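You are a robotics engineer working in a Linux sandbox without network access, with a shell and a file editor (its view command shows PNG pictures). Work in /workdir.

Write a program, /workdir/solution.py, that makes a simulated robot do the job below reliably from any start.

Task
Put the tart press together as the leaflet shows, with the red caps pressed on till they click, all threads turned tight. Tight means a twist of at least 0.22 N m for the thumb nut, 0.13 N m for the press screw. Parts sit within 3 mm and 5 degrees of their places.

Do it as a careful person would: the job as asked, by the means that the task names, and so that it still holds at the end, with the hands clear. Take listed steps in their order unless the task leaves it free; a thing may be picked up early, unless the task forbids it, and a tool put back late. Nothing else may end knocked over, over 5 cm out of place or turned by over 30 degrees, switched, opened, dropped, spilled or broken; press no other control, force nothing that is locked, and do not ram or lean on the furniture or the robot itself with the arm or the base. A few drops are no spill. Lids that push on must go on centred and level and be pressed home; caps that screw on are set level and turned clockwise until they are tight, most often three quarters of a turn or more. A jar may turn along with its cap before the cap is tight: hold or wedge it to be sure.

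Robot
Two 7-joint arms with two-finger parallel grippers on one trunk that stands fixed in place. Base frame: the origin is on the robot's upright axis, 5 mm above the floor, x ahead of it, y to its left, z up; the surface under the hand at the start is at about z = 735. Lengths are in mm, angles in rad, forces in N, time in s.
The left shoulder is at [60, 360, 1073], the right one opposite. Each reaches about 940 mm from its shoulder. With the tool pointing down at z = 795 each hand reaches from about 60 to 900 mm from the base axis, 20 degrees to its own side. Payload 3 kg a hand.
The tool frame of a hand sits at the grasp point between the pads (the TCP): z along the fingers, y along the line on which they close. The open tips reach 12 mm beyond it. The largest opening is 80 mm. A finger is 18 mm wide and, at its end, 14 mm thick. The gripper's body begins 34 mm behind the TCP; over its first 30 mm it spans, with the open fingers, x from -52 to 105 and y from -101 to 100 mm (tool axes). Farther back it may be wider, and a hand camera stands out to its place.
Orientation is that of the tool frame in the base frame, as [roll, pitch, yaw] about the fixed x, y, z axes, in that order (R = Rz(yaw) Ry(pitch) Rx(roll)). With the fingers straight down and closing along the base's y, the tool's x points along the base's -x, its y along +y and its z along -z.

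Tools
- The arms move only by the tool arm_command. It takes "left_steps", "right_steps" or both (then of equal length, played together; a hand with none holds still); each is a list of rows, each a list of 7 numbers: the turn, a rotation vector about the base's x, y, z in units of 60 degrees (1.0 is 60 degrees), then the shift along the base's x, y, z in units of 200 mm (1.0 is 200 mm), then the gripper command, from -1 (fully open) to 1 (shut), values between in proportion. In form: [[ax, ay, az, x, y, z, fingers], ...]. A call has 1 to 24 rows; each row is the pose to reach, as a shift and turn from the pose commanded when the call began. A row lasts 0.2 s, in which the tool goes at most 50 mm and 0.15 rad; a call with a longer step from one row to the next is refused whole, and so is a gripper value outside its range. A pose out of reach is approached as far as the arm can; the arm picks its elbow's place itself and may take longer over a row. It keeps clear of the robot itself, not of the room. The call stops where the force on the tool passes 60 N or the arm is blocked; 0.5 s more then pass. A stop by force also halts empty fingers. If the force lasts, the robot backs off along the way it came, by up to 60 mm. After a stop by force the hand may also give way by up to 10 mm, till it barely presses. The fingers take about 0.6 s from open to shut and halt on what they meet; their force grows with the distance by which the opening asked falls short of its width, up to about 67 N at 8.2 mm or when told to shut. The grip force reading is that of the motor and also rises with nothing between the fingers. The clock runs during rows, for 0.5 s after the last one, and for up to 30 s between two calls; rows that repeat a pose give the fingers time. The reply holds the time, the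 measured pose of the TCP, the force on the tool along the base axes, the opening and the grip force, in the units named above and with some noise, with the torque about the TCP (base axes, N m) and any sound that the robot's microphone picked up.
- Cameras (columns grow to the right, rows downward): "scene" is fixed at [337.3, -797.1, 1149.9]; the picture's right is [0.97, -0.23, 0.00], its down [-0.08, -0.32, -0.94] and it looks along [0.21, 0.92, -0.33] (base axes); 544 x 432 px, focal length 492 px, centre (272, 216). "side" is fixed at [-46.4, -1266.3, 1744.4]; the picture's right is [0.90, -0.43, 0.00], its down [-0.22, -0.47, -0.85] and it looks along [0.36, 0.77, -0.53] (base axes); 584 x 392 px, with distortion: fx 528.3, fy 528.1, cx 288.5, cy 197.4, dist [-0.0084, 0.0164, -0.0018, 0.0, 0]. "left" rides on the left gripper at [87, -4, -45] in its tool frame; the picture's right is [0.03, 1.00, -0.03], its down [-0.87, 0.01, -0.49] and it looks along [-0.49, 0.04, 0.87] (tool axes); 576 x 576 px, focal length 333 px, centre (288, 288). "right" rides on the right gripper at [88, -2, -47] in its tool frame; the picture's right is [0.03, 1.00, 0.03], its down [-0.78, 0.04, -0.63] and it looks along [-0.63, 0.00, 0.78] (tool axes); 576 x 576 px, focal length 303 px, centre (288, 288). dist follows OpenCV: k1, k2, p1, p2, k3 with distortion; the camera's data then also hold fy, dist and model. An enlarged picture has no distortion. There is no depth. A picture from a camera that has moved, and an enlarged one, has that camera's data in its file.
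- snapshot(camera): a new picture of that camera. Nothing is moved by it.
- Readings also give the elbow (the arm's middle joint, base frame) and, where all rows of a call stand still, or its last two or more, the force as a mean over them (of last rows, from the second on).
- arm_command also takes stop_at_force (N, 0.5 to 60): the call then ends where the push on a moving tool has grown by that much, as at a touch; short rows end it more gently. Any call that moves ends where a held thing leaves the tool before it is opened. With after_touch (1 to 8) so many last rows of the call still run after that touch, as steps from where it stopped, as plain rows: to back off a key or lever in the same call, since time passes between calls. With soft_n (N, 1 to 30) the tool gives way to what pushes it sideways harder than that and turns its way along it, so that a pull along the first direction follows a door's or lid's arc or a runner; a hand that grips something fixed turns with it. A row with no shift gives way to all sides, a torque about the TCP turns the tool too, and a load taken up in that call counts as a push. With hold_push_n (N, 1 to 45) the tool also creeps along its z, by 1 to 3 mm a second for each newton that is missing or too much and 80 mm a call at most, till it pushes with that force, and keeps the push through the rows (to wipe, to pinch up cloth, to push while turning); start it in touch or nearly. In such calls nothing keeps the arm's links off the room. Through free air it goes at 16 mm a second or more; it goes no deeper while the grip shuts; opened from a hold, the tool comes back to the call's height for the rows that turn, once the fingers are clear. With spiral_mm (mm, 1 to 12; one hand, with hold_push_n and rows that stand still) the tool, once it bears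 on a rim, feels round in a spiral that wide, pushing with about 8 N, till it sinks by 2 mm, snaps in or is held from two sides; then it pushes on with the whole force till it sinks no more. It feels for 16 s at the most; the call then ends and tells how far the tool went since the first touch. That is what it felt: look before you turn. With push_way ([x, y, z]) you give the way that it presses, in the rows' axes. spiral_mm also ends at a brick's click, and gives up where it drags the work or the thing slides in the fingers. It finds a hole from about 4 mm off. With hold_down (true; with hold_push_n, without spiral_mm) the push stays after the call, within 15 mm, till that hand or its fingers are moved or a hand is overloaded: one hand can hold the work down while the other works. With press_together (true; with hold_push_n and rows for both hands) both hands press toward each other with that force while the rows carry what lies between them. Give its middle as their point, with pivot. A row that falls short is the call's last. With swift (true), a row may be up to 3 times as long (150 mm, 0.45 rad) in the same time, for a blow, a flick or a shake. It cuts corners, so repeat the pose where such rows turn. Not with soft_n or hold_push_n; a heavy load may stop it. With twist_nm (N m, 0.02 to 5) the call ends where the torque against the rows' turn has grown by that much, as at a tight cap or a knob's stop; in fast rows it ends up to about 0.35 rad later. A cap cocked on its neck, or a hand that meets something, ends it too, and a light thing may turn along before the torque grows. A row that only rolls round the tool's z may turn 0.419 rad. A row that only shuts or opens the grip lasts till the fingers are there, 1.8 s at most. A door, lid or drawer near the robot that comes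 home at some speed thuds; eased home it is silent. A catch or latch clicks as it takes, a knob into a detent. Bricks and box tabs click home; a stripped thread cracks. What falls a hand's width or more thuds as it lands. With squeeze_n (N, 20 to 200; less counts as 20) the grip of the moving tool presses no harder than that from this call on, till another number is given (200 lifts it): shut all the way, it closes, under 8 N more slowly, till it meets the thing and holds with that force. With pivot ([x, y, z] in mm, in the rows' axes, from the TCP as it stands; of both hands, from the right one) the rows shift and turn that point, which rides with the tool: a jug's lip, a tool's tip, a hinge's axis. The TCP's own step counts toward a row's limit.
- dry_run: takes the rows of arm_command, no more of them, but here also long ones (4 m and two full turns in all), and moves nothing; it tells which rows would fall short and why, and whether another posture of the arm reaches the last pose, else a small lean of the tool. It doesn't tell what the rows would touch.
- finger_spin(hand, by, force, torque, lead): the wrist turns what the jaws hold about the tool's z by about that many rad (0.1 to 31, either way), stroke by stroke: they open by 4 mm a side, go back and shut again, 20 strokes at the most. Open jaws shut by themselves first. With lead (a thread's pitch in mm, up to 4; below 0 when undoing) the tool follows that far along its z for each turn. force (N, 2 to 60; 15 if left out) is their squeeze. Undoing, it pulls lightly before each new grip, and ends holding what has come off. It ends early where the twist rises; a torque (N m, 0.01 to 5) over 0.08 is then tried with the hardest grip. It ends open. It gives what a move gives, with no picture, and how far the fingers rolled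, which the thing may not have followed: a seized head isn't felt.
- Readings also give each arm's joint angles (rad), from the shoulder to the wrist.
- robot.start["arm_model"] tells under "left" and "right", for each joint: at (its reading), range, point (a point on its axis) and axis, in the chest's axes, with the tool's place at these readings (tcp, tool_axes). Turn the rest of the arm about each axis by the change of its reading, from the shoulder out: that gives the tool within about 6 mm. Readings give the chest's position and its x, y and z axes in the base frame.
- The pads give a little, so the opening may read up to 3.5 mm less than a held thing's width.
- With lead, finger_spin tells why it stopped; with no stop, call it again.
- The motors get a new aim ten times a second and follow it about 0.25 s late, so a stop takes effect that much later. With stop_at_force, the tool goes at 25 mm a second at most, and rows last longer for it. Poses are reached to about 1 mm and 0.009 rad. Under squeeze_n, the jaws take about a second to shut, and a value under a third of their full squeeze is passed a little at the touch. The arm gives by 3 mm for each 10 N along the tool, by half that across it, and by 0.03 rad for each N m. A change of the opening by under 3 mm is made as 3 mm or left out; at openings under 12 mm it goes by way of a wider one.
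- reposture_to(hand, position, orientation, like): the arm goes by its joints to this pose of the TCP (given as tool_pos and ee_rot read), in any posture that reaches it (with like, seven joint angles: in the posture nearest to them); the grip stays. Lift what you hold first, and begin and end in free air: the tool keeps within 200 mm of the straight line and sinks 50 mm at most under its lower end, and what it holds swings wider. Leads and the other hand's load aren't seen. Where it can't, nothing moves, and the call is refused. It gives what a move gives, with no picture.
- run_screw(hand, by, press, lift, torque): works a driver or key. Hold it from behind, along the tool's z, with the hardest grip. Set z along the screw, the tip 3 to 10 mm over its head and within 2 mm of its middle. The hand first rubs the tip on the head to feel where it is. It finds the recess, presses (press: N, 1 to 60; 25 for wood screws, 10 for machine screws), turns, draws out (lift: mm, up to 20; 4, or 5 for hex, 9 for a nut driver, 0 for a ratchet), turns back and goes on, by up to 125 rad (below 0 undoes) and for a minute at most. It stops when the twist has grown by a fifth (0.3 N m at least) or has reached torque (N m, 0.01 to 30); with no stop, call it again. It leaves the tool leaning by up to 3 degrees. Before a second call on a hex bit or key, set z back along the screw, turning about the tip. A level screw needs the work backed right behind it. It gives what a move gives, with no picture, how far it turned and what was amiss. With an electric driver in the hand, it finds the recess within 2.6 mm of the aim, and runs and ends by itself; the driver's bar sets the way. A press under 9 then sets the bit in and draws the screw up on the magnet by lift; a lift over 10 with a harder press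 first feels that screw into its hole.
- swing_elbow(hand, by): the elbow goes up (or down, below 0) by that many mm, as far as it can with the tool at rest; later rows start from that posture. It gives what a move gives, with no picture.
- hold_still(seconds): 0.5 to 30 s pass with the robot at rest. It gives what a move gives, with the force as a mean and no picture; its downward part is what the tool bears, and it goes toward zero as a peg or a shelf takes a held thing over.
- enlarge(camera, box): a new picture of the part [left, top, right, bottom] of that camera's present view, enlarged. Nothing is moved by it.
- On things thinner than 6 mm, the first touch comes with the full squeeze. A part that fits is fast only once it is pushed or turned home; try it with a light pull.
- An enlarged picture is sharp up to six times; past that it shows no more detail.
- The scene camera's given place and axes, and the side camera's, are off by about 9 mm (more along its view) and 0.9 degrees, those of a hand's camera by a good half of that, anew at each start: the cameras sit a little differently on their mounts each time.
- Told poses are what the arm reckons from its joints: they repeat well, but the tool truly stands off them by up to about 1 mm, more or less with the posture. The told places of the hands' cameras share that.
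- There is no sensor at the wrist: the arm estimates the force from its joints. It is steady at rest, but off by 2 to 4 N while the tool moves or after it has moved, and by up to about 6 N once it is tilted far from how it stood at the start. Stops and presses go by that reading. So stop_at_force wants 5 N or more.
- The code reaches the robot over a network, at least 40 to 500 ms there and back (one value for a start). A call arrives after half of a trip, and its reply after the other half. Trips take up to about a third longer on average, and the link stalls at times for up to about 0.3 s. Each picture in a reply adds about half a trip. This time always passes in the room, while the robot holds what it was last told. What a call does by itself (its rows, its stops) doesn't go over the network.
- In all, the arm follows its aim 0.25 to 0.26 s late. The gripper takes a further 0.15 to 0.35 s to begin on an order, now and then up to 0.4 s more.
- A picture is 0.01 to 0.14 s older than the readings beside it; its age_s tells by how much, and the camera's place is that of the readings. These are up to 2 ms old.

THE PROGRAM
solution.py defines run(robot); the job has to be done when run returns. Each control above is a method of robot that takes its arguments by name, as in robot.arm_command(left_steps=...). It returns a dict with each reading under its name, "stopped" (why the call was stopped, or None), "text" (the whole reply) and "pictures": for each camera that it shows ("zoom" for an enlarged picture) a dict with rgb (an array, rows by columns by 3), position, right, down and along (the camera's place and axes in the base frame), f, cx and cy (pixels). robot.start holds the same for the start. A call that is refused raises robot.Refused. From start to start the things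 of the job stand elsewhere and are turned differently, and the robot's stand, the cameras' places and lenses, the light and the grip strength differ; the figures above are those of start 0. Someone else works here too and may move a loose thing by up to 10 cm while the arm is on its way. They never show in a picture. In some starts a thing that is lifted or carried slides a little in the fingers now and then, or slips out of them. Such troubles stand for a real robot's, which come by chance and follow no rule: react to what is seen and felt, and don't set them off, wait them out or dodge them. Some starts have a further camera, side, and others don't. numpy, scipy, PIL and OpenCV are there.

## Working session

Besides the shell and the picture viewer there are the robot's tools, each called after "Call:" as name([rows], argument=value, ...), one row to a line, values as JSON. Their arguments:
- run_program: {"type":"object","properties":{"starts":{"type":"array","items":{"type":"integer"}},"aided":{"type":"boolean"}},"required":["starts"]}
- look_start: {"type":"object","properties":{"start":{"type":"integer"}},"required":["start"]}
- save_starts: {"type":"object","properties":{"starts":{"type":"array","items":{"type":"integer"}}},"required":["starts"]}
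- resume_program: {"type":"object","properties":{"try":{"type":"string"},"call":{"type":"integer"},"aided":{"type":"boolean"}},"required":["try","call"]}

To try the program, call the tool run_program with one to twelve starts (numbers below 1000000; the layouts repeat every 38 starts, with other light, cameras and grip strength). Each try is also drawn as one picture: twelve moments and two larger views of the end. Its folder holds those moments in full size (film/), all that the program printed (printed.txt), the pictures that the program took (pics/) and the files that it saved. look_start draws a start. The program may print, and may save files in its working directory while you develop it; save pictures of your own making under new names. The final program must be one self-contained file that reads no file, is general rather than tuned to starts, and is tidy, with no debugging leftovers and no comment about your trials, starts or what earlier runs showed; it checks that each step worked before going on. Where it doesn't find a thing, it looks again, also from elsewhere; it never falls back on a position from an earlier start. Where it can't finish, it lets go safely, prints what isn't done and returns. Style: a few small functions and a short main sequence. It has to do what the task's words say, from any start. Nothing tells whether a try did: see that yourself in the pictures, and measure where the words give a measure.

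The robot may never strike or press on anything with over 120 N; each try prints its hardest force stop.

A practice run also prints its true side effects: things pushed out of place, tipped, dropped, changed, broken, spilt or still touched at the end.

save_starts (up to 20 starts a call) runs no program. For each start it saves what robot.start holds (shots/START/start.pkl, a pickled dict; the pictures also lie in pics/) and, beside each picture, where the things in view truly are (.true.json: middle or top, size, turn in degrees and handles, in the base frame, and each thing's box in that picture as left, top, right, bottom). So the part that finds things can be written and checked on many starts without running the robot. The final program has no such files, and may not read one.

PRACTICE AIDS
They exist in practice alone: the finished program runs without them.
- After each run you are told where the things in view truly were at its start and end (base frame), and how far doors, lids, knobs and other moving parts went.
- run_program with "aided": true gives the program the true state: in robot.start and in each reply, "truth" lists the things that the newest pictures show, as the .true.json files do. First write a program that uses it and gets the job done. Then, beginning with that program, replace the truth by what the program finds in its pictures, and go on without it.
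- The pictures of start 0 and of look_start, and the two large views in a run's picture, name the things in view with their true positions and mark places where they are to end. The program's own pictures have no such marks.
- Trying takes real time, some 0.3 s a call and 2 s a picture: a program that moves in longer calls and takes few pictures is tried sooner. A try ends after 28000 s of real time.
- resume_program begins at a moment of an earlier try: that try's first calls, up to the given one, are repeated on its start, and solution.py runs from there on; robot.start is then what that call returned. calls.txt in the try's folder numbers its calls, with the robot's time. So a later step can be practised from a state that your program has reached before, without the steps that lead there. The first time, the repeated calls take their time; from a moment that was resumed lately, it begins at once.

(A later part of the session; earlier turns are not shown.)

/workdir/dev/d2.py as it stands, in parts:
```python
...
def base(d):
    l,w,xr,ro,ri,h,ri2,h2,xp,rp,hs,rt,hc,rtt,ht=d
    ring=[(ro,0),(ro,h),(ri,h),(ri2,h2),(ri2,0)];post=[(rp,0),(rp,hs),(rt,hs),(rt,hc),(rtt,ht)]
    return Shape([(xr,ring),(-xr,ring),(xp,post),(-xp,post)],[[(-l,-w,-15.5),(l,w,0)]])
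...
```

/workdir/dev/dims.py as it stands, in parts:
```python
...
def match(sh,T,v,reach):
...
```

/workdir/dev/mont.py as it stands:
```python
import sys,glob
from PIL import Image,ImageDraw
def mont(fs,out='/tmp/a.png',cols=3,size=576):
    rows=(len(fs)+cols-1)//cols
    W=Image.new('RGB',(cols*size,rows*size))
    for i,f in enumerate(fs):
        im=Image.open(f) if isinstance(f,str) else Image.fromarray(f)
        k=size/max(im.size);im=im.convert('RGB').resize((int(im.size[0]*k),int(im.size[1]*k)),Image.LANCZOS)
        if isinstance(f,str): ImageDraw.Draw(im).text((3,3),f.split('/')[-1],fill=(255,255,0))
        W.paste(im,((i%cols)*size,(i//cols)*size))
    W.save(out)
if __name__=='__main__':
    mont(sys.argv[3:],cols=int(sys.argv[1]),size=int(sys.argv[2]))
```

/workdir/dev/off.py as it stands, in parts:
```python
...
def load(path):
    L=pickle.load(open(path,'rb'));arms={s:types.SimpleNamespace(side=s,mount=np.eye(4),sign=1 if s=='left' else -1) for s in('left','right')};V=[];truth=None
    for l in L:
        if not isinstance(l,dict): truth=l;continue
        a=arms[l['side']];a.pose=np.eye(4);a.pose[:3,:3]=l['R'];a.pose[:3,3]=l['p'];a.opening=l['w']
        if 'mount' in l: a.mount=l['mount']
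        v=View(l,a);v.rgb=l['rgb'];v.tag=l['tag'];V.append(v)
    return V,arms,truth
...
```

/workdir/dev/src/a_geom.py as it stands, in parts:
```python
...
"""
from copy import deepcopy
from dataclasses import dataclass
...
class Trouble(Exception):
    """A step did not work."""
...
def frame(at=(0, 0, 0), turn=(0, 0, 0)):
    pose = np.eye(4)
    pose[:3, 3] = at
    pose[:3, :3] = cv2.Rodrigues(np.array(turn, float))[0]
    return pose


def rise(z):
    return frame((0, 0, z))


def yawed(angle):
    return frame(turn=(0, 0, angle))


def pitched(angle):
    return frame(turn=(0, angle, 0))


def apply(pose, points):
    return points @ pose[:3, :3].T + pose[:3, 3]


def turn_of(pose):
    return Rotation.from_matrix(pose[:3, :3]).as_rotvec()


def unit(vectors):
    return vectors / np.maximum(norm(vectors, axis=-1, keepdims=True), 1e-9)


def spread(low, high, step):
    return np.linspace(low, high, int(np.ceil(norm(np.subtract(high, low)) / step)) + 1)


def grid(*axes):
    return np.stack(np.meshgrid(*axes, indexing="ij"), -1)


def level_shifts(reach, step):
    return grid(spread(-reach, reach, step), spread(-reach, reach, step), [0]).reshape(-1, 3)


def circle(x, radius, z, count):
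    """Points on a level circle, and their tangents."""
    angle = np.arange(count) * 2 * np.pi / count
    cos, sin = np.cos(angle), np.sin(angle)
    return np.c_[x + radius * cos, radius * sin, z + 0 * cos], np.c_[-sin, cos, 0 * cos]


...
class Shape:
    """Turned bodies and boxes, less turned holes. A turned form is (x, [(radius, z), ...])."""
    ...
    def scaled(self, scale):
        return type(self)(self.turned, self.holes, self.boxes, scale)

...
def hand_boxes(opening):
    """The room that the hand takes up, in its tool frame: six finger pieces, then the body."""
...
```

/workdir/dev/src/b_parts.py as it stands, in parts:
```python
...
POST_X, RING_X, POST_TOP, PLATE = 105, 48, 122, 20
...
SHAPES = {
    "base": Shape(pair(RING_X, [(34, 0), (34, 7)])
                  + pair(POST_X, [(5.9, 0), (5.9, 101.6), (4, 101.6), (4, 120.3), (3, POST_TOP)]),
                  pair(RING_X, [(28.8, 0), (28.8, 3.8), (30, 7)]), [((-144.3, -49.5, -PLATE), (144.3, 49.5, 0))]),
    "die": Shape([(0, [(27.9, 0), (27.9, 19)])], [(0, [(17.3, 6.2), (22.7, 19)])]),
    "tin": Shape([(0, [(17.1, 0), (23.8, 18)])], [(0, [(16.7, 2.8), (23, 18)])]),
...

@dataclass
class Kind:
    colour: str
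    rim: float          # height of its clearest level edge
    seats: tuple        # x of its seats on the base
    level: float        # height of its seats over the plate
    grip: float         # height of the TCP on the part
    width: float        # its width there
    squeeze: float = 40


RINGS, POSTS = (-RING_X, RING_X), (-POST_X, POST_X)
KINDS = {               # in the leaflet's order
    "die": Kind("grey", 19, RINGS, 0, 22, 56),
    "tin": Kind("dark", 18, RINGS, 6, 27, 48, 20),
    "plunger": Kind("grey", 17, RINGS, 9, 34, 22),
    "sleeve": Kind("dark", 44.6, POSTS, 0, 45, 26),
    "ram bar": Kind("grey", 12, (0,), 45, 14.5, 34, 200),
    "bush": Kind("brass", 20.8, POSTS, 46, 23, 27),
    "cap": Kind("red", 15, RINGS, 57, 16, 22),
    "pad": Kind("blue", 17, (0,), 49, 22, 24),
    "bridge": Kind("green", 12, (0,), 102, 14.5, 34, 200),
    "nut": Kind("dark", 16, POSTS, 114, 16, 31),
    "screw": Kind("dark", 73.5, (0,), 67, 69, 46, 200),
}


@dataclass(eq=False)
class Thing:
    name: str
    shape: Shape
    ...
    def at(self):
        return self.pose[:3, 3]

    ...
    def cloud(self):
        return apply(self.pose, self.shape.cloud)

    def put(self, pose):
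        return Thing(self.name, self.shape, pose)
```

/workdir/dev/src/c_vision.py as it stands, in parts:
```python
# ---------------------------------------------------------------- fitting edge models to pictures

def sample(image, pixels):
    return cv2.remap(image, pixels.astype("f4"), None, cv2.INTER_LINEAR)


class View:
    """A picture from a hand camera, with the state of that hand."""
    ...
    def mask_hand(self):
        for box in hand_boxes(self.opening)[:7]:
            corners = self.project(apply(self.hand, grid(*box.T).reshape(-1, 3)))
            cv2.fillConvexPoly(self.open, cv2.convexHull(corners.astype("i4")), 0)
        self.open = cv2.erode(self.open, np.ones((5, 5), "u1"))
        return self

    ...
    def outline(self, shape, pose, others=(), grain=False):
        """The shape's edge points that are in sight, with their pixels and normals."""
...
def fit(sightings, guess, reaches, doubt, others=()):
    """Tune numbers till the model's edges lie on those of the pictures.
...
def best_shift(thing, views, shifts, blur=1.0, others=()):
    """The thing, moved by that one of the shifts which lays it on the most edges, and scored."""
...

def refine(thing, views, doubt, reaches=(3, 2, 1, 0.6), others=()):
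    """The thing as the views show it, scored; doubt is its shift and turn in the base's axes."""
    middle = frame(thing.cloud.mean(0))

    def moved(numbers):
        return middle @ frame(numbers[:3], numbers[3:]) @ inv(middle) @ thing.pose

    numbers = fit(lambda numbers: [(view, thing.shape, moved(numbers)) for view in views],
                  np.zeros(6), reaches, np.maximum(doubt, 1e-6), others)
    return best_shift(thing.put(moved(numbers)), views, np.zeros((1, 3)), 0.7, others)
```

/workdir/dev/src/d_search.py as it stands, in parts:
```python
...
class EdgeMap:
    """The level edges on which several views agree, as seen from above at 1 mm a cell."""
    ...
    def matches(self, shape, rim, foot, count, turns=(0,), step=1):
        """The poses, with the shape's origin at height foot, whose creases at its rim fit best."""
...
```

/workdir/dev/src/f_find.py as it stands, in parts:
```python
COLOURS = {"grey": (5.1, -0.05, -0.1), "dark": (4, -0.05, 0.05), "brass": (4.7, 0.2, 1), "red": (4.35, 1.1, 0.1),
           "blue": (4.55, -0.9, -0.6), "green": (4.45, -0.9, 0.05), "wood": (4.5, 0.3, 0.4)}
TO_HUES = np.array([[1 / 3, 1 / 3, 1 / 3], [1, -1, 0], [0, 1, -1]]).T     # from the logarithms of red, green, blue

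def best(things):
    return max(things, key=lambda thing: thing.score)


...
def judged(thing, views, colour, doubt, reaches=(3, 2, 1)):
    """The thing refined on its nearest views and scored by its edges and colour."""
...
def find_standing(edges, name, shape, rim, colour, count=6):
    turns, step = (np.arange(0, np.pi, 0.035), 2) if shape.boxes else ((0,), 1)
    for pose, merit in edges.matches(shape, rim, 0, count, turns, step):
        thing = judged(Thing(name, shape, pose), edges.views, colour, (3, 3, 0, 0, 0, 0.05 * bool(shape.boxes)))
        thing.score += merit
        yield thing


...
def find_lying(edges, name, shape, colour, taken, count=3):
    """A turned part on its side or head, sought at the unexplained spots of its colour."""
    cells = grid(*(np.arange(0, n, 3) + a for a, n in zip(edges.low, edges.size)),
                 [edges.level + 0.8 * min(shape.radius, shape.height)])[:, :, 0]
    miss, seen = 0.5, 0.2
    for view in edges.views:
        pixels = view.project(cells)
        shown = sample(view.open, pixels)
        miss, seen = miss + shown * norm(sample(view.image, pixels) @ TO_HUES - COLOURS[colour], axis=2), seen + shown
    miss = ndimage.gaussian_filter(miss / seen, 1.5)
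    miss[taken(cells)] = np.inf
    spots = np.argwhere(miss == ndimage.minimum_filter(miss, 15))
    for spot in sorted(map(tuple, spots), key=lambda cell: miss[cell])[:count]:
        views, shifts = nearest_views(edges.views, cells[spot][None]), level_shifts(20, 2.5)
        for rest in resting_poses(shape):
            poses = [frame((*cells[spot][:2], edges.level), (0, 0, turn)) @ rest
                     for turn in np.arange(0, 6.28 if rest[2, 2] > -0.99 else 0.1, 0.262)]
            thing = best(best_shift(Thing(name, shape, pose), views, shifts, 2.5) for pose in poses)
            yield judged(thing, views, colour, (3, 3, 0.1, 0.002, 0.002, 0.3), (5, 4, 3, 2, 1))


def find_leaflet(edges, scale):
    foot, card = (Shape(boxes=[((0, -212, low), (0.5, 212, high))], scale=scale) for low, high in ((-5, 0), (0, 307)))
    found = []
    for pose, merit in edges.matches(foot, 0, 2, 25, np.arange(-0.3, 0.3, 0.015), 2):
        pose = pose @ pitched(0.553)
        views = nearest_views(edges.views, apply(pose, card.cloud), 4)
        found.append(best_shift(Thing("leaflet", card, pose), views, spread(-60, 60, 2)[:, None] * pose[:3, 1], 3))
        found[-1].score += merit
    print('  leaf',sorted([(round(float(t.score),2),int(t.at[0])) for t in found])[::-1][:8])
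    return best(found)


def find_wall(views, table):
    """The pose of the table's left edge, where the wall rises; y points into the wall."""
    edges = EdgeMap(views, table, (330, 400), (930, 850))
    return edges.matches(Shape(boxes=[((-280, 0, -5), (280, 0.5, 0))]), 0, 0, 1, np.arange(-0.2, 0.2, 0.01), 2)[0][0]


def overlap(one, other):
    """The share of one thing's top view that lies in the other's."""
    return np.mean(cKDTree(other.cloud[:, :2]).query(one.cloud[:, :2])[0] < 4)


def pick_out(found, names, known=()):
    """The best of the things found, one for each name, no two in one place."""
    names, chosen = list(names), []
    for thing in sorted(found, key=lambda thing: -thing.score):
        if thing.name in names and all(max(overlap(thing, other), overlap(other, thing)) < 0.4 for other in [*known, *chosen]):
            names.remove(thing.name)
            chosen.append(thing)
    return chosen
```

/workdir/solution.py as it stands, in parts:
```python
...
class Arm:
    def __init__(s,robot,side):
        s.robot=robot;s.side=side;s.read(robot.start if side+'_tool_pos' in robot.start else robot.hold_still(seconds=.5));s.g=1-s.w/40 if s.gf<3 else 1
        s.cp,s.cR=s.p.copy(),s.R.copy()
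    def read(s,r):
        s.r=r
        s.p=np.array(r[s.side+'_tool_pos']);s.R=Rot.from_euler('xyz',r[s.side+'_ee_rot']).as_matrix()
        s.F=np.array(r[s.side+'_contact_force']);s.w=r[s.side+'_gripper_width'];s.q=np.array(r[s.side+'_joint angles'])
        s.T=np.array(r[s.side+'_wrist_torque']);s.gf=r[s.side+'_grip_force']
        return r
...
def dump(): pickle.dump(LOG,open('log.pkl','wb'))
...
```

View /tmp/a.png

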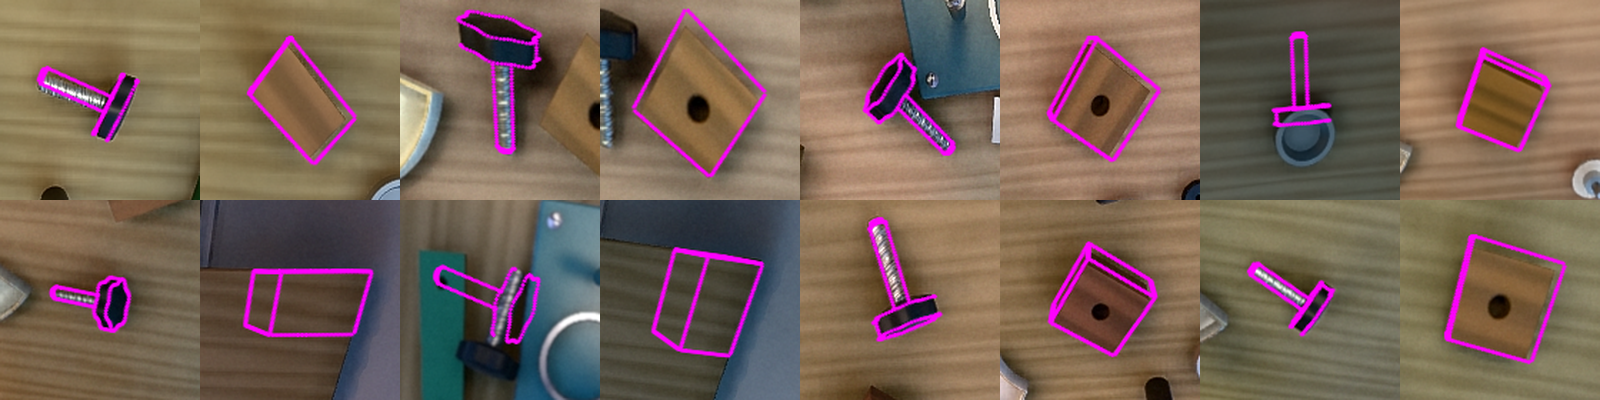

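```bash
cd /workdir && python3 - <<'E'
p='/workdir/dev/src/f_find.py';s=open(p).read()
s=s.replace('''        shown = sample(view.open, pixels)
        miss, seen = miss + shown * norm(sample(view.image, pixels) @ TO_HUES - COLOURS[colour], axis=2), seen + shown
''','''        shown, hues = sample(view.open, pixels), sample(view.image, pixels) @ TO_HUES
        if shown.any():
            hues[..., 0] += TABLE_LIGHT - np.median(hues[shown > 0, 0])
            miss, seen = miss + shown * norm(hues - COLOURS[colour], axis=2), seen + shown
''').replace("TO_HUES = ","TABLE_LIGHT = 4.9\nTO_HUES = ")
s=s.replace('''            thing = best(best_shift(Thing(name, shape, pose), views, shifts, 2.5) for pose in poses)
            yield judged(thing, views, colour, (3, 3, 0.1, 0.002, 0.002, 0.3), (5, 4, 3, 2, 1))
''','''            things = [best_shift(Thing(name, shape, pose), views, shifts, 2.5) for pose in poses]
            thing = max(things, key=lambda thing: thing.score - 0.3 * taken(thing.cloud).mean())
            yield judged(thing, views, colour, (3, 3, 0.1, 0.002, 0.002, 0.3), (5, 4, 3, 2, 1))
''')
s=s.replace("    print('  leaf',sorted([(round(float(t.score),2),int(t.at[0])) for t in found])[::-1][:8])\n","")
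a=s.index("def pick_out")
s=s[:a]+'''def pick_out(found, names):
    """The best of the things found, bars first: one for each name, no two in one place."""
    names, chosen = list(names), []
    for thing in sorted(found, key=lambda thing: (not thing.shape.boxes, -thing.score)):
        if thing.name in names and all(max(overlap(thing, other), overlap(other, thing)) < 0.4 for other in chosen):
            names.remove(thing.name)
            chosen.append(thing)
    return chosen


'''
open(p,'w').write(s)
p='/workdir/dev/src/c_vision.py';s=open(p).read()
s=s.replace('''def refine(thing, views, doubt, reaches=(3, 2, 1, 0.6), others=()):
    """The thing as the views show it, scored; doubt is its shift and turn in the base's axes."""
    middle = frame(thing.cloud.mean(0))
''','''def refine(thing, views, doubt, reaches=(3, 2, 1, 0.6), others=(), axes=np.eye(4)):
    """The thing as the views show it, scored; doubt is how far it may shift and turn in those axes."""
    middle = frame(thing.cloud.mean(0), turn_of(axes))
''')
open(p,'w').write(s)
p='/workdir/dev/src/b_parts.py';s=open(p).read()
a=s.index("@dataclass\nclass Kind");b=s.index("@dataclass(eq=False)")
s=s[:a]+'''@dataclass
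class Kind:
    colour: str
    rim: float          # height of its clearest level edge
    host: str           # what it sits on or in
    seats: tuple        # x of its seats on the base
    level: float        # height of its seats over the plate
    entry: float        # height over the plate at which it can first touch
    tips: float         # height of the fingertips on the part
    width: float        # its width there
    squeeze: float = 40


RINGS, POSTS = (-RING_X, RING_X), (-POST_X, POST_X)
KINDS = {               # in the leaflet's order
    "die": Kind("grey", 19, "base", RINGS, 0, 7, 9, 56),
    "tin": Kind("dark", 18, "die", RINGS, 6, 12, 13.5, 48, 20),
    "plunger": Kind("grey", 17, "die", RINGS, 9, 15, 22, 22),
    "sleeve": Kind("dark", 44.6, "base", POSTS, 0, POST_TOP, 32, 26),
    "ram bar": Kind("grey", 12, "base", (0,), 45, POST_TOP, 3.5, 34, 200),
    "bush": Kind("brass", 20.8, "base", POSTS, 46, POST_TOP, 11, 27),
    "cap": Kind("red", 15, "ram bar", RINGS, 57, 68, 4, 22, 200),
    "pad": Kind("blue", 17, "ram bar", (0,), 49, 57, 9.5, 24),
    "bridge": Kind("green", 12, "base", (0,), 102, POST_TOP, 2, 34, 200),
    "nut": Kind("dark", 16, "base", POSTS, 114, POST_TOP, 4, 31),
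    "screw": Kind("dark", 72.2, "bridge", (0,), 67, 118, 57, 46, 200),
}


'''+s[b:]
open(p,'w').write(s)
E
cat > dev/src/e_calib.py <<'E'
E
cat > dev/src/g_arm.py <<'E'
# ---------------------------------------------------------------- the arms

DOWN = pitched(np.pi)       # the tool pointing down, its camera toward -x


def downward(at, yaw=0.0):
    return frame(at, (0, 0, yaw)) @ DOWN


class Arm:
    def __init__(self, robot, side):
        self.robot, self.side, self.sign = robot, side, 1 if side == "left" else -1
        self.shoulder = np.array([60, 360 * self.sign, 1073])
        self.rest = downward((330, 330 * self.sign, 1100))
        self.mount = np.eye(4)      # how the camera stands off its told place
        self.fingers = -1.0
        self.read(robot.start)
        self.aim = self.pose

    def read(self, reply):
        def reading(name):
            return reply[f"{self.side}_{name}"]

        self.pose = frame(reading("tool_pos"), Rotation.from_euler("xyz", reading("ee_rot")).as_rotvec())
        self.force, self.torque = np.array(reading("contact_force")), np.array(reading("wrist_torque"))
        self.opening = reading("gripper_width")
        return reply

    def look(self):
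        return View(self.robot.snapshot(camera=self.side)["pictures"][self.side], self)

    def attitude(self, pose):
        """A pose's lean as a rotation vector, its yaw, and that yaw's share of the last joint's travel."""
        axis = np.cross((0, 0, -1), pose[:3, 2])
        lean = unit(axis) * np.arctan2(norm(axis), -pose[2, 2])
        x, y, _ = pose[:3, 3] - 200 * pose[:3, 2] - self.shoulder
        middle = np.arctan2(y, x) - 0.785 * self.sign
        off = turn_of(yawed(-middle) @ frame(turn=-lean) @ pose @ DOWN)[2]
        return lean, middle + off, off / 2.86

    def between(self, start, end, count):
        """Poses on the straight way, turning the way round that the wrist allows."""
        ends = [np.r_[pose[:3, 3], self.attitude(pose)[0], self.attitude(pose)[1]] for pose in (start, end)]
        return [frame(row[:3], row[3:6]) @ yawed(row[6]) @ DOWN for row in np.linspace(*ends, count + 1)[1:]]

    def rows(self, poses):
        return [[*(turn_of(pose @ inv(self.aim)) * 3 / np.pi).tolist(),
                 *((pose - self.aim)[:3, 3] / 200).tolist(), self.fingers] for pose in poses]

    def can_follow(self, *goals):
        poses = [pose for start, end in zip([self.aim, *goals], goals) for pose in self.between(start, end, 3)]
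        reply = self.robot.dry_run(**{f"{self.side}_steps": self.rows(poses)})
        note('dry', reply['text'][:400].replace('\n', ' '))  # dev
        return f"{self.side} hand would fall short" not in reply

    def move(self, *goals, opening=None, step=45, hold=0, **options):
        """Go through these poses and stay for so many rows. Returns the last reply."""
        if opening is not None:
            self.fingers = float(np.clip(1 - opening / 40, -1, 1))
        poses = [self.aim]
        for goal in goals:
            turn = 8 * norm(turn_of(inv(poses[-1]) @ self.between(poses[-1], goal, 8)[0]))
            poses += self.between(poses[-1], goal, int(max(norm((goal - poses[-1])[:3, 3]) / step, turn / 0.13)) + 1)
        poses = poses[1:] + poses[-1:] * hold
        for first in range(0, len(poses), 22):
            part = poses[first:first + 22]
            reply = self.read(self.robot.arm_command(**{f"{self.side}_steps": self.rows(part)}, **options))
            miss = inv(part[-1]) @ self.pose
            strayed = norm(miss[:3, 3]) > (1 if hold > 1 else 3) or norm(turn_of(miss)) > 0.02
            if strayed or reply['stopped']: note('   move', self.side, reply['stopped'], miss[:3, 3], turn_of(miss) * 1000, self.force)  # dev
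            self.aim = self.pose if strayed or reply["stopped"] else part[-1]
            if reply["stopped"]:
                break
        return reply

    def go(self, *goals, **options):
        """A move through free air."""
        if self.move(*goals, **options)["stopped"] or norm((self.pose - goals[-1])[:3, 3]) > 8:
            raise Trouble(f"the {self.side} hand did not get where it was sent")

    def grip(self, squeeze):
        self.move(opening=0, hold=7, squeeze_n=squeeze)

    def open(self, opening):
        self.move(opening=opening, hold=3)


E
cat > dev/src/h_calib.py <<'E'
PADS = Shape(boxes=[((-8.5, y, -5.4), (8.5, y + 9.2, 11.2)) for y in (40, -49.2)])
SURVEY = [(560, 300, 0), (760, 300, 0), (740, 50, 0), (600, 50, -1.57), (560, 50, 0), (360, 50, 0), (360, 320, 0)]


def look_from(arm, poses):
    for pose in poses:
        arm.go(pose, opening=80, hold=3)
        yield arm.look()


def survey(arm, shift=0):
    return list(look_from(arm, [downward((x + shift, y * arm.sign, 1080), yaw * arm.sign) for x, y, yaw in SURVEY]))


def calibrate(arm, views):
    """Set the arm's camera mount from its open pads and the base. Returns the base's x, y, z, yaw and scale."""
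    def pads(numbers):
        arm.mount = frame(numbers[:3], numbers[3:6])
        return [(bare, PADS, bare.hand)] * 3

    def pads_and_base(numbers):
        pose = frame(numbers[6:9], (0, 0, numbers[9])) @ np.diag([*[numbers[10]] * 3, 1])
        return pads(numbers) + [(view, SHAPES["base"], pose) for view in views]

    bare, camera = deepcopy(views[0], {id(arm): arm}), views[0].told[:3, :3]
    bare.image = np.mean([view.image for view in views], 0)
    shifts = grid(spread(-12, 12, 1.5), spread(-12, 12, 1.5), spread(-24, 24, 2)).reshape(-1, 3)
    seen = best_shift(Thing("pads", PADS, bare.hand), [bare], shifts @ camera.T)
    mount = fit(pads, [*(bare.hand[:3, 3] - seen.at) @ camera, 0, 0, 0], (2, 1.5, 1, 0.6), [10] * 3 + [1e-6] * 3)
    pads(mount)
    edges = EdgeMap([view.mask_hand() for view in views], 740, (380, -350), (850, 450))
    pose, _ = max((match for scale in (0.94, 0.99) for foot in range(0, 37, 6) for match in
                   edges.matches(SHAPES["base"].scaled(scale), 7 * scale, foot, 1, np.arange(0, np.pi, 0.06), 3)),
                  key=lambda match: match[1])
    doubt = [3] * 3 + [0.005] * 3 + [10] * 3 + [0.1, 0.02]
    numbers = fit(pads_and_base, [*mount, *pose[:3, 3], turn_of(pose)[2], 0.965], (10, 8, 6, 4, 3, 2, 1.5, 1), doubt)
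    note('cal', arm.side, numbers[:3], numbers[3:6] * 1000, numbers[6:9], numbers[9:] * 1000)  # dev
    over = [downward(numbers[6:9] + (0, 0, 190), -yaw * arm.sign) for yaw in (0, 1.57, 3.14)]
    views = [view.mask_hand() for view in look_from(arm, over)]
    numbers = fit(pads_and_base, numbers, (2, 1.5, 1, 0.7, 0.5), doubt)
    note('cal', arm.side, numbers[:3], numbers[3:6] * 1000, numbers[6:9], numbers[9:] * 1000)  # dev
    pads(numbers)
    return numbers[6:]


E
cat > dev/src/i_scene.py <<'E'
# ---------------------------------------------------------------- what is where

class Scene:
    """The table, the press so far, the loose parts and what else stands about."""

    def __init__(self, arms):
        self.arms, self.loose, self.placed, self.clutter = arms, [], [], np.zeros((0, 3))
        views, bases = [], []
        for arm in arms:
            arm.go(arm.rest, opening=80)
        for arm in arms:
            views += survey(arm)
            bases.append(calibrate(arm, views[-len(SURVEY):]))
            arm.go(arm.rest)
        *at, yaw, self.scale = np.mean(bases, 0)
        self.shapes = {name: shape.scaled(self.scale) for name, shape in SHAPES.items()}
        self.base = Thing("base", self.shapes["base"], frame(at, (0, 0, yaw)))
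        self.table = at[2] - PLATE * self.scale
        self.read_table(views)

    def read_table(self, views):
        edges = EdgeMap(views, self.table, *WORK_AREA)
        self.wall, self.leaflet = find_wall(views, self.table), find_leaflet(edges, self.scale)
        self.loose = self.find(edges, [name for name, kind in KINDS.items() for _ in kind.seats])
        self.clutter = self.find_clutter(edges)

    def taken(self, things, margin):
        """A test for places that lie on these things or the base, or under the leaflet, or in the wall."""
        def test(points):
            card = apply(inv(self.leaflet.pose), points)
            return ((tree.query(points[..., :2], distance_upper_bound=margin)[0] < margin)
                    | (card[..., 0] > -margin) & (abs(card[..., 1]) < self.leaflet.shape.radius + margin)
                    | (apply(inv(self.wall), points)[..., 1] > -25 - margin))

        tree = cKDTree(np.vstack([thing.cloud for thing in [self.base, *things]])[:, :2])
        return test

    def find(self, edges, names, known=()):
        """Those of the named parts that the edges show, apart from the known things."""
        taken = self.taken(known, 3)
        found = [thing for name in set(names) - {"screw"}
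                 for thing in find_standing(edges, name, self.shapes[name], KINDS[name].rim * self.scale, KINDS[name].colour, 8)
                 if thing.score > 0.6 and taken(thing.cloud).mean() < 0.4]
        parts = pick_out(found, names)
        missing = list((Counter(names) - Counter(part.name for part in parts)).elements())
        taken = self.taken([*known, *parts], 5)
        found = [thing for name in set(missing) if not self.shapes[name].boxes
                 for thing in find_lying(edges, name, self.shapes[name], KINDS[name].colour, taken)
                 if thing.score > 0.15 and taken(thing.cloud).mean() < 0.4]
        return parts + pick_out(found, missing)

    def find_clutter(self, edges):
        """Points on the wooden block and on the low things that are no parts."""
        taken = self.taken(self.loose, 12)
        blocks = [block for wide, high in ((32, 40), (20, 64)) for block in find_standing(
            edges, "block", Shape(boxes=[((-32, -wide, 0), (32, wide, high))], scale=self.scale), high * self.scale, "wood", 20)
            if block.at[0] > 380 and not taken(block.at) and block.score > 0.3]
        cells = np.argwhere(norm(edges.at(20)[::2, ::2], axis=2) > 0.45) * 2 + edges.low
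        rims = np.c_[cells, np.full(len(cells), self.table + 22)]
        note('blocks', [(b.at, b.score) for b in blocks], len(rims[~taken(rims)]))  # dev
        return np.vstack([rims[~taken(rims)], *(block.cloud for block in pick_out(blocks, ["block"]))])

    @property
    def press(self):
        return [self.base] + [part.put(self.base.pose @ part.pose) for part in self.placed]

    def obstacles(self, but=None):
        things = [self.leaflet, *self.press, *self.loose]
        return np.vstack([self.clutter, *(thing.cloud for thing in things if thing is not but)])

    def seat(self, name, x):
        return self.base.pose @ frame(np.array([x, 0, KINDS[name].level]) * self.scale)

    def free_seats(self, name):
        return [x for x in KINDS[name].seats
                if not any(part.name == name and abs(part.at[0] - x) < 20 for part in self.placed)]

    def sight_base(self, view, others=()):
        """Take the base's place from this view, as the arm reckons it in its present posture."""
        seen = refine(self.base, [view], (1, 1, 1, 0, 0, 0.002), (2, 1.2, 0.7), [*self.press[1:], *others])
        note('  base', seen.at - self.base.at, turn_of(seen.pose @ inv(self.base.pose))[2] * 1000, seen.score)  # dev
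        if seen.score > 0.3:
            self.base = seen


E
sed -i 's/^COLOURS = /WORK_AREA = (270, -620), (990, 680)\nCOLOURS = /' dev/src/f_find.py; rm dev/src/e_calib.py
sed -i 's/^from copy import deepcopy/from collections import Counter\nfrom copy import deepcopy/' dev/src/a_geom.py
cat > dev/src/j_plan.py <<'E'
# ---------------------------------------------------------------- planning

def room(scene, pose, opening, points):
    """How far the hand at that pose stays from the points, and its body from table and wall."""
    boxes, near = hand_boxes(opening), apply(inv(pose), points)
    near = near[(abs(near - (25, 0, -120)) < (125, 135, 165)).all(1)][:, None]
    gaps = np.maximum(boxes[:, 0] - near, near - boxes[:, 1])
    gaps = norm(np.maximum(gaps, 0), axis=2) + np.minimum(gaps.max(2), 0)
    corners = apply(pose, np.vstack([grid(*box.T).reshape(-1, 3) for box in boxes[6:]]))
    return min(gaps.min(initial=30), corners[:, 2].min() - scene.table, -apply(inv(scene.wall), corners)[:, 1].max())


def strain(scene, arm, pose):
    """How near the arm is to its limits at that pose: under 1 it can work there."""
    wrist, along = apply(pose, np.array([0, 0, -210])) - arm.shoulder, pose[:3, 2]
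    stretch = norm(wrist - 88 * unit(wrist - along * (wrist @ along)))
    other = min(norm((pose - other.rest)[:2, 3]) for other in scene.arms if other is not arm)
    return max((stretch - 620) / 90, (abs(arm.attitude(pose)[2]) - 0.3) / 0.62, (400 - other) / 150, 0)


def ranked(scene, arm, poses, opening, points):
    """Those of the hand poses that can be taken, as (cost, pose), cheapest first."""
    points = points[norm(points[:, :2] - poses[0][:2, 3], axis=1) < 320]
    found = []
    for pose in poses:
        effort = strain(scene, arm, pose)
        if effort < 1 and (gap := room(scene, pose, opening, points)) > 1:
            found.append((effort ** 2 + 12 / min(gap, 15), pose))
    return sorted(found, key=lambda option: option[0])


def turns(shape):
    """The turns about its axis under which a part stays the same."""
    return [yawed(angle) for angle in np.arange(0, 6.28, np.pi if shape.boxes else np.pi / 36)]


def usual_grip(scene, name):
    """The hand's pose on a part, in the part's frame. On the ram bar it leans, to keep the camera off the posts."""
    return rise(KINDS[name].tips * scene.scale + 12) @ pitched(0.35 * (name == "ram bar")) @ DOWN


def jaw(scene, name):
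    """The opening with which the hand comes to a part and leaves it."""
    return KINDS[name].width * scene.scale + 11


def travel(scene, arm, goal, load=None, **options):
    """Go up, across and down to the goal, as low as leaves room. load is a part in the hand's frame."""
    for other in scene.arms:
        if other is not arm and goal is not arm.rest and norm(other.pose - other.rest) > 10:
            travel(scene, other, other.rest)
    points, start = scene.obstacles(), arm.aim
    tree = cKDTree(points)
    for height in scene.table + np.arange(80, 360, 30):
        up, over = (rise(max(height - pose[2, 3], 0)) @ pose for pose in (start, goal))
        if all(room(scene, pose, 80, points) > 20 and (not load or tree.query(apply(pose, load.cloud[::3]))[0].min() > 20)
               for pose in arm.between(up, over, 30)):
            break
    arm.go(up, over, goal, **options)


def plan(scene, name):
    """The easiest way to bring a part of that name to a free seat: arm, part, seat, hand at the part, hand at the seat."""
    kind, shape, options = KINDS[name], scene.shapes[name], []
    grips = [turn @ usual_grip(scene, name) for turn in turns(shape)]
    for arm in scene.arms:
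        picks = [(part, *option) for part in scene.loose if part.name == name for option in
                 ranked(scene, arm, [part.pose @ grip for grip in grips], jaw(scene, name), scene.obstacles(part))[:1]]
        places = [(x, *option) for x in scene.free_seats(name) for option in ranked(
            scene, arm, [rise(drop(scene, name)) @ scene.seat(name, x) @ grip for grip in grips], jaw(scene, name),
            above(scene.obstacles(), scene.seat(name, x)[2, 3] + kind.tips * scene.scale + 1))[:1]]
        options += [(cost + more + norm(arm.pose - pick) / 1000, arm, part, x, pick, place)
                    for (part, cost, pick), (x, more, place) in product(picks, places)]
    note('options', [(o[0], o[1].side, o[3]) for o in options])  # dev
    return min(options, key=lambda option: option[0])[1:] if options else None


def above(points, height):
    return points[points[:, 2] > height]


def drop(scene, name):
    """How far a part slides down its post by itself, since the post's top would meet the palm."""
    kind = KINDS[name]
    return max((POST_TOP - kind.level - kind.tips) * scene.scale - 42, 0) * (kind.seats == POSTS)


E
cat > dev/src/k_work.py <<'E'
# ---------------------------------------------------------------- handling the parts

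def sight_loose(scene, arm, part):
    view, others = arm.look().mask_hand(), [thing for thing in [*scene.press, *scene.loose]
                                            if thing is not part and norm(thing.at - part.at) < 200]
    seen = best_shift(part, [view], level_shifts(4, 1), 1, others)
    seen = refine(seen, [view], (3, 3, 0.5, 0, 0, 0.05 * bool(part.shape.boxes)), (1.5, 1, 0.6), others)
    note('  loose', seen.at - part.at, seen.score); show(view, seen)  # dev
    return seen


def sight_held(view, held):
    """The part in the hand's frame, as the view shows it."""
    seen = refine(held.put(view.hand @ held.pose), [view], (1, 0.3, 1, 0.003, 0.03, 0.003), (2, 1.2, 0.7), axes=view.hand)
    seen.pose = inv(view.hand) @ seen.pose
    note('  held', seen.at, seen.pose[:2, 2] * 1000, seen.score); show(view, seen.put(view.hand @ seen.pose))  # dev
    return seen


def pick(scene, arm, part, pose):
    """Grip the part at that pose and lift it. Returns it in the hand's frame."""
    travel(scene, arm, rise(70) @ pose, opening=jaw(scene, part.name), hold=2)
    seen = sight_loose(scene, arm, part)
    pose = seen.pose @ inv(part.pose) @ pose
    arm.go(rise(25) @ pose)
    arm.go(pose, step=5, hold=2, stop_at_force=8)
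    held = part.put(inv(arm.pose) @ seen.pose)
    arm.grip(KINDS[part.name].squeeze)
    note('  gripped', arm.opening, KINDS[part.name].width * scene.scale, held.at, arm.force)  # dev
    scene.loose.remove(part)
    arm.go(rise(40) @ pose, step=20)
    return held


def place(scene, arm, held, x, pose):
    kind, name = KINDS[held.name], held.name
    turn = yawed(turn_of(inv(scene.seat(name, x)) @ pose @ held.pose)[2])
    if held.shape.boxes:
        turn = yawed(np.pi * (turn[0, 0] < 0))
    lead = (kind.entry - kind.level) * scene.scale
    travel(scene, arm, rise(lead + 25) @ scene.seat(name, x) @ turn @ inv(held.pose), held, hold=3)
    view = arm.look().mask_hand()
    held = sight_held(view, held)
    scene.sight_base(view, [held.put(view.hand @ held.pose)])
    home = scene.seat(name, x) @ turn @ inv(held.pose)
    arm.go(rise(lead + 3) @ home, step=15, hold=3)
    note('  over', (arm.pose - arm.aim)[:3, 3], arm.force)  # dev
    reply = arm.move(rise(drop(scene, name) or -4) @ home, step=3, stop_at_force=6)
    note('  down', reply['stopped'], (arm.pose - home)[:3, 3], arm.force, arm.torque, heard(reply))  # dev
    return held, home


def let_go(scene, arm, held, x):
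    pose = arm.pose @ held.pose
    arm.open(jaw(scene, held.name))
    arm.go(rise(60) @ arm.aim, step=20, hold=2)
    view = arm.look().mask_hand()
    pose[:3, 3] = scene.seat(held.name, x)[:3, 3]
    part = held.put(pose)
    scene.sight_base(view, [part])
    seen = best_shift(part, [view], spread(-3, 15, 1)[:, None] * (0, 0, 1), 1, scene.press)
    seen = refine(seen, [view], (0.5, 0.5, 3, 0.02, 0.02, 0.01), (2, 1.2, 0.7), scene.press)
    note('  seated', (inv(scene.seat(held.name, x)) @ seen.pose)[:3, 3], seen.pose[:2, 2] * 1000, seen.score); show(view, seen)  # dev
    scene.placed.append(seen.put(inv(scene.base.pose) @ seen.pose))


def mount(scene, name):
    arm, part, x, at_part, at_seat = plan(scene, name)
    note(name, arm.side, part.at, x, arm.attitude(at_part)[1], arm.attitude(at_seat)[1])  # dev
    held = pick(scene, arm, part, at_part)
    held, home = place(scene, arm, held, x, at_seat)
    let_go(scene, arm, held, x)


def run(robot):
    scene = Scene([Arm(robot, "left"), Arm(robot, "right")])
    for name in list(KINDS)[:6]:
        while scene.free_seats(name):
            keep(scene, name)  # dev
            mount(scene, name)
E
cat > dev/src/z_dev.py <<'E'


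# ---- dev hooks
import pickle, os, time, traceback, io
np.set_printoptions(precision=2, suppress=True, linewidth=220)
DEV = dict(calls=0, time=0, shown=0, t0=time.time(), log=[])
def _fmt(x):
    if isinstance(x, (float, np.floating)): return f'{x:.2f}'
    if isinstance(x, (list, tuple)): return '(' + ' '.join(map(_fmt, x)) + ')'
    if isinstance(x, np.ndarray) and x.ndim == 1: return '[' + ' '.join(map(_fmt, x)) + ']'
    return str(x)
def note(*a):
    with open('notes.txt', 'a') as f: f.write(f"{DEV['calls']} " + ' '.join(map(_fmt, a)) + '\n')
def heard(reply):
    return {k: v for k, v in reply.items() if k not in DEV['keys']}
def show(view, *things):
    im = np.clip(np.exp(view.image) - 20, 0, 255).astype('u1')
    for t in things:
        for u in view.outline(t.shape, t.pose)[1]: cv2.circle(im, tuple((u * 16).round().astype(int)), 10, (255, 0, 255), -1, cv2.LINE_AA, 4)
    DEV['shown'] += 1
    cv2.imwrite(f"o{DEV['calls']:03d}_{DEV['shown']:03d}.jpg", im[..., ::-1])
class _P(pickle.Pickler):
    def persistent_id(self, o):
        if isinstance(o, _Spy): return 'robot'
        if isinstance(o, type) and globals().get(o.__name__) is o and o.__name__ in ('Scene', 'Arm', 'Thing', 'Shape', 'Screw', 'View', 'Kind'): return o.__name__
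class _U(pickle.Unpickler):
    def persistent_load(self, n): return DEV.get('robot') if n == 'robot' else globals()[n]
def keep(state, name=''):
    note('== keep', name, 'sim', DEV['time'], 'real', time.time() - DEV['t0'])
    with open(f"s{DEV['calls']:03d}.pkl", 'wb') as f: _P(f).dump(state)
def restore(path): return _U(open(path, 'rb')).load()
class _Spy:
    def __init__(s, robot): s.r = robot; s.start = robot.start; s.Refused = robot.Refused
    def __getattr__(s, n):
        def call(**k):
            DEV['calls'] += 1
            r = getattr(s.r, n)(**k)
            DEV['time'] = r.get('time_s', DEV['time']); DEV['truth'] = r.get('truth', DEV.get('truth'))
            if 'time_s' in r:
                DEV['last'] = r
                if heard(r): note('   *', n, heard(r))
            return r
        return call
_look = Arm.look
def _logged_look(self):
    pic = self.robot.snapshot(camera=self.side)['pictures'][self.side]
    DEV['log'].append(dict(pic, rgb=cv2.imencode('.png', pic['rgb'])[1], tag=DEV['calls'], p=self.pose[:3, 3], R=self.pose[:3, :3], w=self.opening, side=self.side, mount=self.mount, truth=DEV.get('truth')))
    return View(pic, self)
Arm.look = _logged_look
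_run, _Scene = run, Scene
def run(robot):
    DEV['robot'] = spy = _Spy(robot)
    DEV['keys'] = set(robot.start) | {'stopped', 'text', 'pictures', 'truth'} | {f"{s} joints allow a turn about the tool's z of" for s in ('left', 'right')}
    DEV['keys'] = {k for k in DEV['keys'] if 'sound' not in k and 'heard' not in k}
    if robot.start.get('time_s', 1) > 0:
        path = open('/workdir/dev/resume.txt').read().strip(); old = restore(path); DEV['calls'] = int(path.split('/s')[-1][:-4])
        def init(self, arms):
            self.__dict__.update(old.__dict__); arms[:] = old.arms
        Scene.__init__ = init
    try:
        if os.path.exists('/workdir/dev/exp.py'): exec(open('/workdir/dev/exp.py').read(), globals())
        _run(spy)
    except Exception:
        note(traceback.format_exc()); print(traceback.format_exc()[-600:])
    note('== end sim', DEV['time'], 'real', time.time() - DEV['t0'])
    pickle.dump(DEV['log'], open('log.pkl', 'wb'))
E
cat > dev/build.sh <<'E'
#!/bin/bash
# dev build (hooks) by default; "final" strips the dev lines
cd /workdir
if [ "$1" = final ]; then cat dev/src/[a-y]*.py | grep -v '# dev$' > solution.py; else cat dev/src/*.py > solution.py; fi
python3 -c "import ast;ast.parse(open('/workdir/solution.py').read())" && wc -l solution.py
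E
chmod +x dev/build.sh; dev/build.sh
```

```text
987 solution.py
```

Call:
run_program(starts=[0], aided=true)

```text
start 0: the program ran to its end; ended at 137 s after 49 calls; force stops 0; side effects: none; picture: runs/009_start0/film.png
truly, at the start (base frame, mm): press die middle [605.0, 419.0, 744.0], turned -105.0 degrees; fluted tart tin middle [374.0, -148.0, 743.0], turned -85.0 degrees; press plunger middle [523.0, 28.0, 762.0], turned -65.0 degrees; stop sleeve middle [620.0, -232.0, 756.0], turned -159.0 degrees; guide bush middle [441.0, -84.0, 744.0], turned 46.0 degrees; press die middle [780.0, -194.0, 744.0], turned -137.0 degrees; fluted tart tin middle [481.0, 70.0, 743.0], turned -95.0 degrees; press plunger middle [466.0, 390.0, 762.0], turned -29.0 degrees; stop sleeve middle [751.0, 198.0, 756.0], turned -109.0 degrees; guide bush middle [568.0, -328.0, 744.0], turned -138.0 degrees; ram bar middle [668.0, 79.0, 740.0], turned -79.0 degrees; thrust pad middle [456.0, 153.0, 743.0], turned 27.0 degrees; press bridge middle [741.0, 17.0, 742.0], turned -86.0 degrees; plunger cap middle [729.0, -179.0, 743.0], turned -91.0 degrees; thumb nut middle [809.0, -46.0, 742.0], turned 1.0 degrees; plunger cap middle [748.0, -146.0, 743.0], turned -89.0 degrees
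truly, at the end (base frame, mm): press die middle [605.0, 419.0, 744.0], turned -105.0 degrees; fluted tart tin middle [374.0, -148.0, 743.0], turned -85.0 degrees; press plunger middle [523.0, 28.0, 762.0], turned -65.0 degrees; stop sleeve middle [620.0, -232.0, 756.0], turned -159.0 degrees; guide bush middle [441.0, -84.0, 744.0], turned 46.0 degrees; press die middle [780.0, -194.0, 744.0], turned -137.0 degrees; fluted tart tin middle [481.0, 70.0, 743.0], turned -95.0 degrees; press plunger middle [466.0, 390.0, 762.0], turned -29.0 degrees; stop sleeve middle [751.0, 198.0, 756.0], turned -109.0 degrees; guide bush middle [568.0, -328.0, 744.0], turned -138.0 degrees; ram bar middle [668.0, 79.0, 740.0], turned -79.0 degrees; thrust pad middle [456.0, 153.0, 743.0], turned 27.0 degrees; press bridge middle [741.0, 17.0, 742.0], turned -86.0 degrees; plunger cap middle [729.0, -179.0, 743.0], turned -91.0 degrees; thumb nut middle [809.0, -46.0, 742.0], turned 1.0 degrees; plunger cap middle [748.0, -146.0, 743.0], turned -89.0 degrees
Traceback (most recent call last):
  File "solution.py", line 983, in run
    _run(spy)
    ~~~~^^^^^
  File "solution.py", line 921, in run
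    mount(scene, name)
    ~~~~~^^^^^^^^^^^^^
  File "solution.py", line 911, in mount
    held = pick(scene, arm, part, at_part)
  File "solution.py", line 866, in pick
    arm.go(rise(25) @ pose)
    ~~~~~~^^^^^^^^^^^^^^^^^
  File "solution.py", line 616, in go
    raise Trouble(f"the {self.side} hand did not get where it was sent")
<run_path>.Trouble: the left hand did not get where it was sent
```

```bash
cd /workdir && head -20 runs/009_start0/notes.txt | cut -c1-260; tail -5 runs/009_start0/calls.txt | cut -c1-300; ls runs/009_start0
```

```text
3    * arm_command {'left_mean force': [0.66, 0.01, -0.64], 'right_mean force': [-2.04, -1.36, -0.88]}
5    * arm_command {'left_mean force': [-1.43, -0.34, -0.28], 'right_mean force': [-0.15, -0.26, -1.88]}
7    * arm_command {'left_mean force': [-0.53, -0.47, -0.57], 'right_mean force': [0.64, -0.96, -1.27]}
9    * arm_command {'left_mean force': [-0.6, -0.06, -0.89], 'right_mean force': [1.1, 0.07, -1.23]}
11    * arm_command {'left_mean force': [0.45, -1.61, -2.28], 'right_mean force': [1.53, -0.21, -0.5]}
13    * arm_command {'left_mean force': [-0.78, -0.59, -0.28], 'right_mean force': [0.56, -1.72, 0.96]}
15    * arm_command {'left_mean force': [-0.76, -0.25, -0.59], 'right_mean force': [-0.42, -2.04, 1.73]}
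16 cal left [-0.73 1.14 15.54] [12.09 2.08 -1.60] [591.84 24.70 751.85] [1597.97 930.68]
17    * arm_command {'left_mean force': [-2.41, -1.3, 0.41], 'right_mean force': [-0.1, -2.36, -0.18]}
19    * arm_command {'left_mean force': [-0.77, -0.27, -0.44], 'right_mean force': [0.4, -2.63, 0.21]}
21    * arm_command {'left_mean force': [-1.78, -0.79, 0.42], 'right_mean force': [0.42, -2.7, 0.27]}
22 cal left [-0.84 1.02 15.68] [9.96 2.36 -3.00] [591.31 24.59 752.71] [1601.29 925.64]
25    * arm_command {'left_mean force': [0.17, -0.25, -1.04], 'right_mean force': [0.3, -0.43, 1.46]}
25    move right None [0.50 0.70 -0.60] [0.41 0.00 1.59] [-0.20 0.10 1.20]
27    * arm_command {'left_mean force': [-0.16, -0.68, -0.19], 'right_mean force': [-0.18, -1.55, -0.78]}
27    move right None [-0.50 -0.90 0.70] [0.41 0.00 1.59] [-0.90 -1.70 -1.60]
29    * arm_command {'left_mean force': [-0.26, -0.45, 0.11], 'right_mean force': [-1.07, -1.82, 0.19]}
31    * arm_command {'left_mean force': [-0.32, 0.53, -0.25], 'right_mean force': [-0.94, -0.71, -0.57]}
33    * arm_command {'left_mean force': [-0.59, 0.03, -0.39], 'right_mean force': [0.47, -0.86, 1.0]}
35    * arm_command {'left_mean force': [0.34, 0.08, 0.2], 'right_mean force': [-1.44, -0.62, 0.22]}
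45 110.7 s arm_command
46 112.2 s arm_command
47 134.2 s arm_command
48 134.7 s snapshot
49 137.2 s arm_command
calls.txt
film
film.png
log.pkl
notes.txt
o048_001.jpg
pics
printed.txt
s046.pkl
solution.py
```

```bash
cd /workdir && sed -i "s/return {k: v for k, v in reply.items() if k not in DEV\['keys'\]}/return {k: v for k, v in reply.items() if k not in DEV['keys'] and 'mean force' not in k}/" dev/src/z_dev.py; grep -v 'mean force' runs/009_start0/notes.txt | cut -c1-260 | head -16
```

```text
16 cal left [-0.73 1.14 15.54] [12.09 2.08 -1.60] [591.84 24.70 751.85] [1597.97 930.68]
22 cal left [-0.84 1.02 15.68] [9.96 2.36 -3.00] [591.31 24.59 752.71] [1601.29 925.64]
25    move right None [0.50 0.70 -0.60] [0.41 0.00 1.59] [-0.20 0.10 1.20]
27    move right None [-0.50 -0.90 0.70] [0.41 0.00 1.59] [-0.90 -1.70 -1.60]
38 cal right [-4.35 3.49 2.18] [1.00 -0.04 -5.49] [591.33 23.96 753.19] [1597.76 931.00]
44 cal right [-4.34 3.39 2.11] [0.21 -0.64 -5.71] [591.45 24.16 752.53] [1598.42 934.14]
46 blocks (([707.00 -284.70 734.02] 0.40)) 939
46 == keep die sim 112.20 real 79.06
46 options ((3.25 left -48) (2.67 left 48) (3.15 right -48) (3.77 right 48))
46 die left [605.99 419.20 734.02] 48 0.00 -2.07
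48   loose [-0.73 0.45 -0.25] 0.79
49    * arm_command {'the left forearm leant on something, up to 55 N': '', 'hardest press of base, trunk or arm so far': '44 N', 'stops so far': 1, 'stopped in row 2 (left hand)': 'the arm was blocked; the commanded pose is now the measured one'}
49    move left stopped in row 2 (left hand): the arm was blocked; the commanded pose is now the measured one [-2.14 -1.95 -16.96] [1.59 2.00 0.41] [-0.90 -0.30 0.10]
49 Traceback (most recent call last):
  File "solution.py", line 983, in run
    _run(spy)
```

```bash
cd /workdir && ls runs/009_start0/film; python3 - <<'E'
import pickle,numpy as np
s=pickle.load(open('shots/0/start.pkl','rb'))
for side in ('left','right'):
    m=s['arm_model'][side];print(side,m)
E
python3 dev/mont.py 2 700 $(ls runs/009_start0/film/* | tail -3 | head -2)
```

```text
00_0s.png
01_8s.png
02_19s.png
03_27s.png
04_46s.png
05_56s.png
06_68s.png
07_73s.png
08_95s.png
09_100s.png
10_134s.png
11_137s.png
left {'at': [0.08482, -0.5407, 0.09826, 2.4665, 0.05445, 1.21318, 0.1487], 'range': [[-2.86234, 2.86234], [-1.72788, 1.72788], [-2.86234, 2.86234], [0.10472, 3.03687], [-2.86234, 2.86234], [-0.57596, 3.12414], [-3.64774, 2.07694]], 'point': [[60.0, 360.0, 0.0], [60.0, 360.0, 0.0], [-102.1, 373.8, 270.9], [-32.6, 359.8, 313.2], [350.9, 297.2, 256.3], [350.9, 297.2, 256.3], [438.0, 284.0, 149.3]], 'axis': [[0.0, 0.0, -1.0], [0.0847, 0.9964, 0.0], [0.5129, -0.0436, -0.8574], [0.1681, 0.9845, 0.0505], [-0.9265, 0.1403, 0.3492], [0.1495, 0.9888, -0.0005], [-0.0007, 0.0006, 1.0]], 'slides': [False, False, False, False, False, False, False], 'tcp': [438.1, 283.9, 49.3], 'tool_axes': [[-1.0, 0.0014, -0.0007], [0.0014, 1.0, -0.0006], [0.0007, -0.0006, -1.0]]}
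right {'at': [0.32969, 0.22829, 0.08535, 1.61583, -0.02007, 1.29818, 0.41888], 'range': [[-2.86234, 2.86234], [-1.72788, 1.72788], [-2.86234, 2.86234], [0.10472, 3.03687], [-2.86234, 2.86234], [-0.57596, 3.12414], [-3.64774, 2.07694]], 'point': [[60.0, -360.0, 0.0], [60.0, -360.0, 0.0], [127.6, -336.8, 307.8], [201.1, -304.3, 289.2], [560.0, -146.5, 265.3], [560.0, -146.5, 265.3], [640.4, -110.7, 158.4]], 'axis': [[0.0, 0.0, 1.0], [-0.3238, 0.9461, 0.0], [0.2141, 0.0733, 0.9741], [-0.4013, 0.9158, 0.0193], [0.8801, 0.3913, -0.269], [-0.4063, 0.9137, 0.0], [0.0002, 0.0001, -1.0]], 'slides': [False, False, False, False, False, False, False], 'tcp': [640.5, -110.7, 58.4], 'tool_axes': [[-1.0, 0.0004, -0.0002], [0.0004, 1.0, 0.0001], [0.0002, 0.0001, -1.0]]}
```

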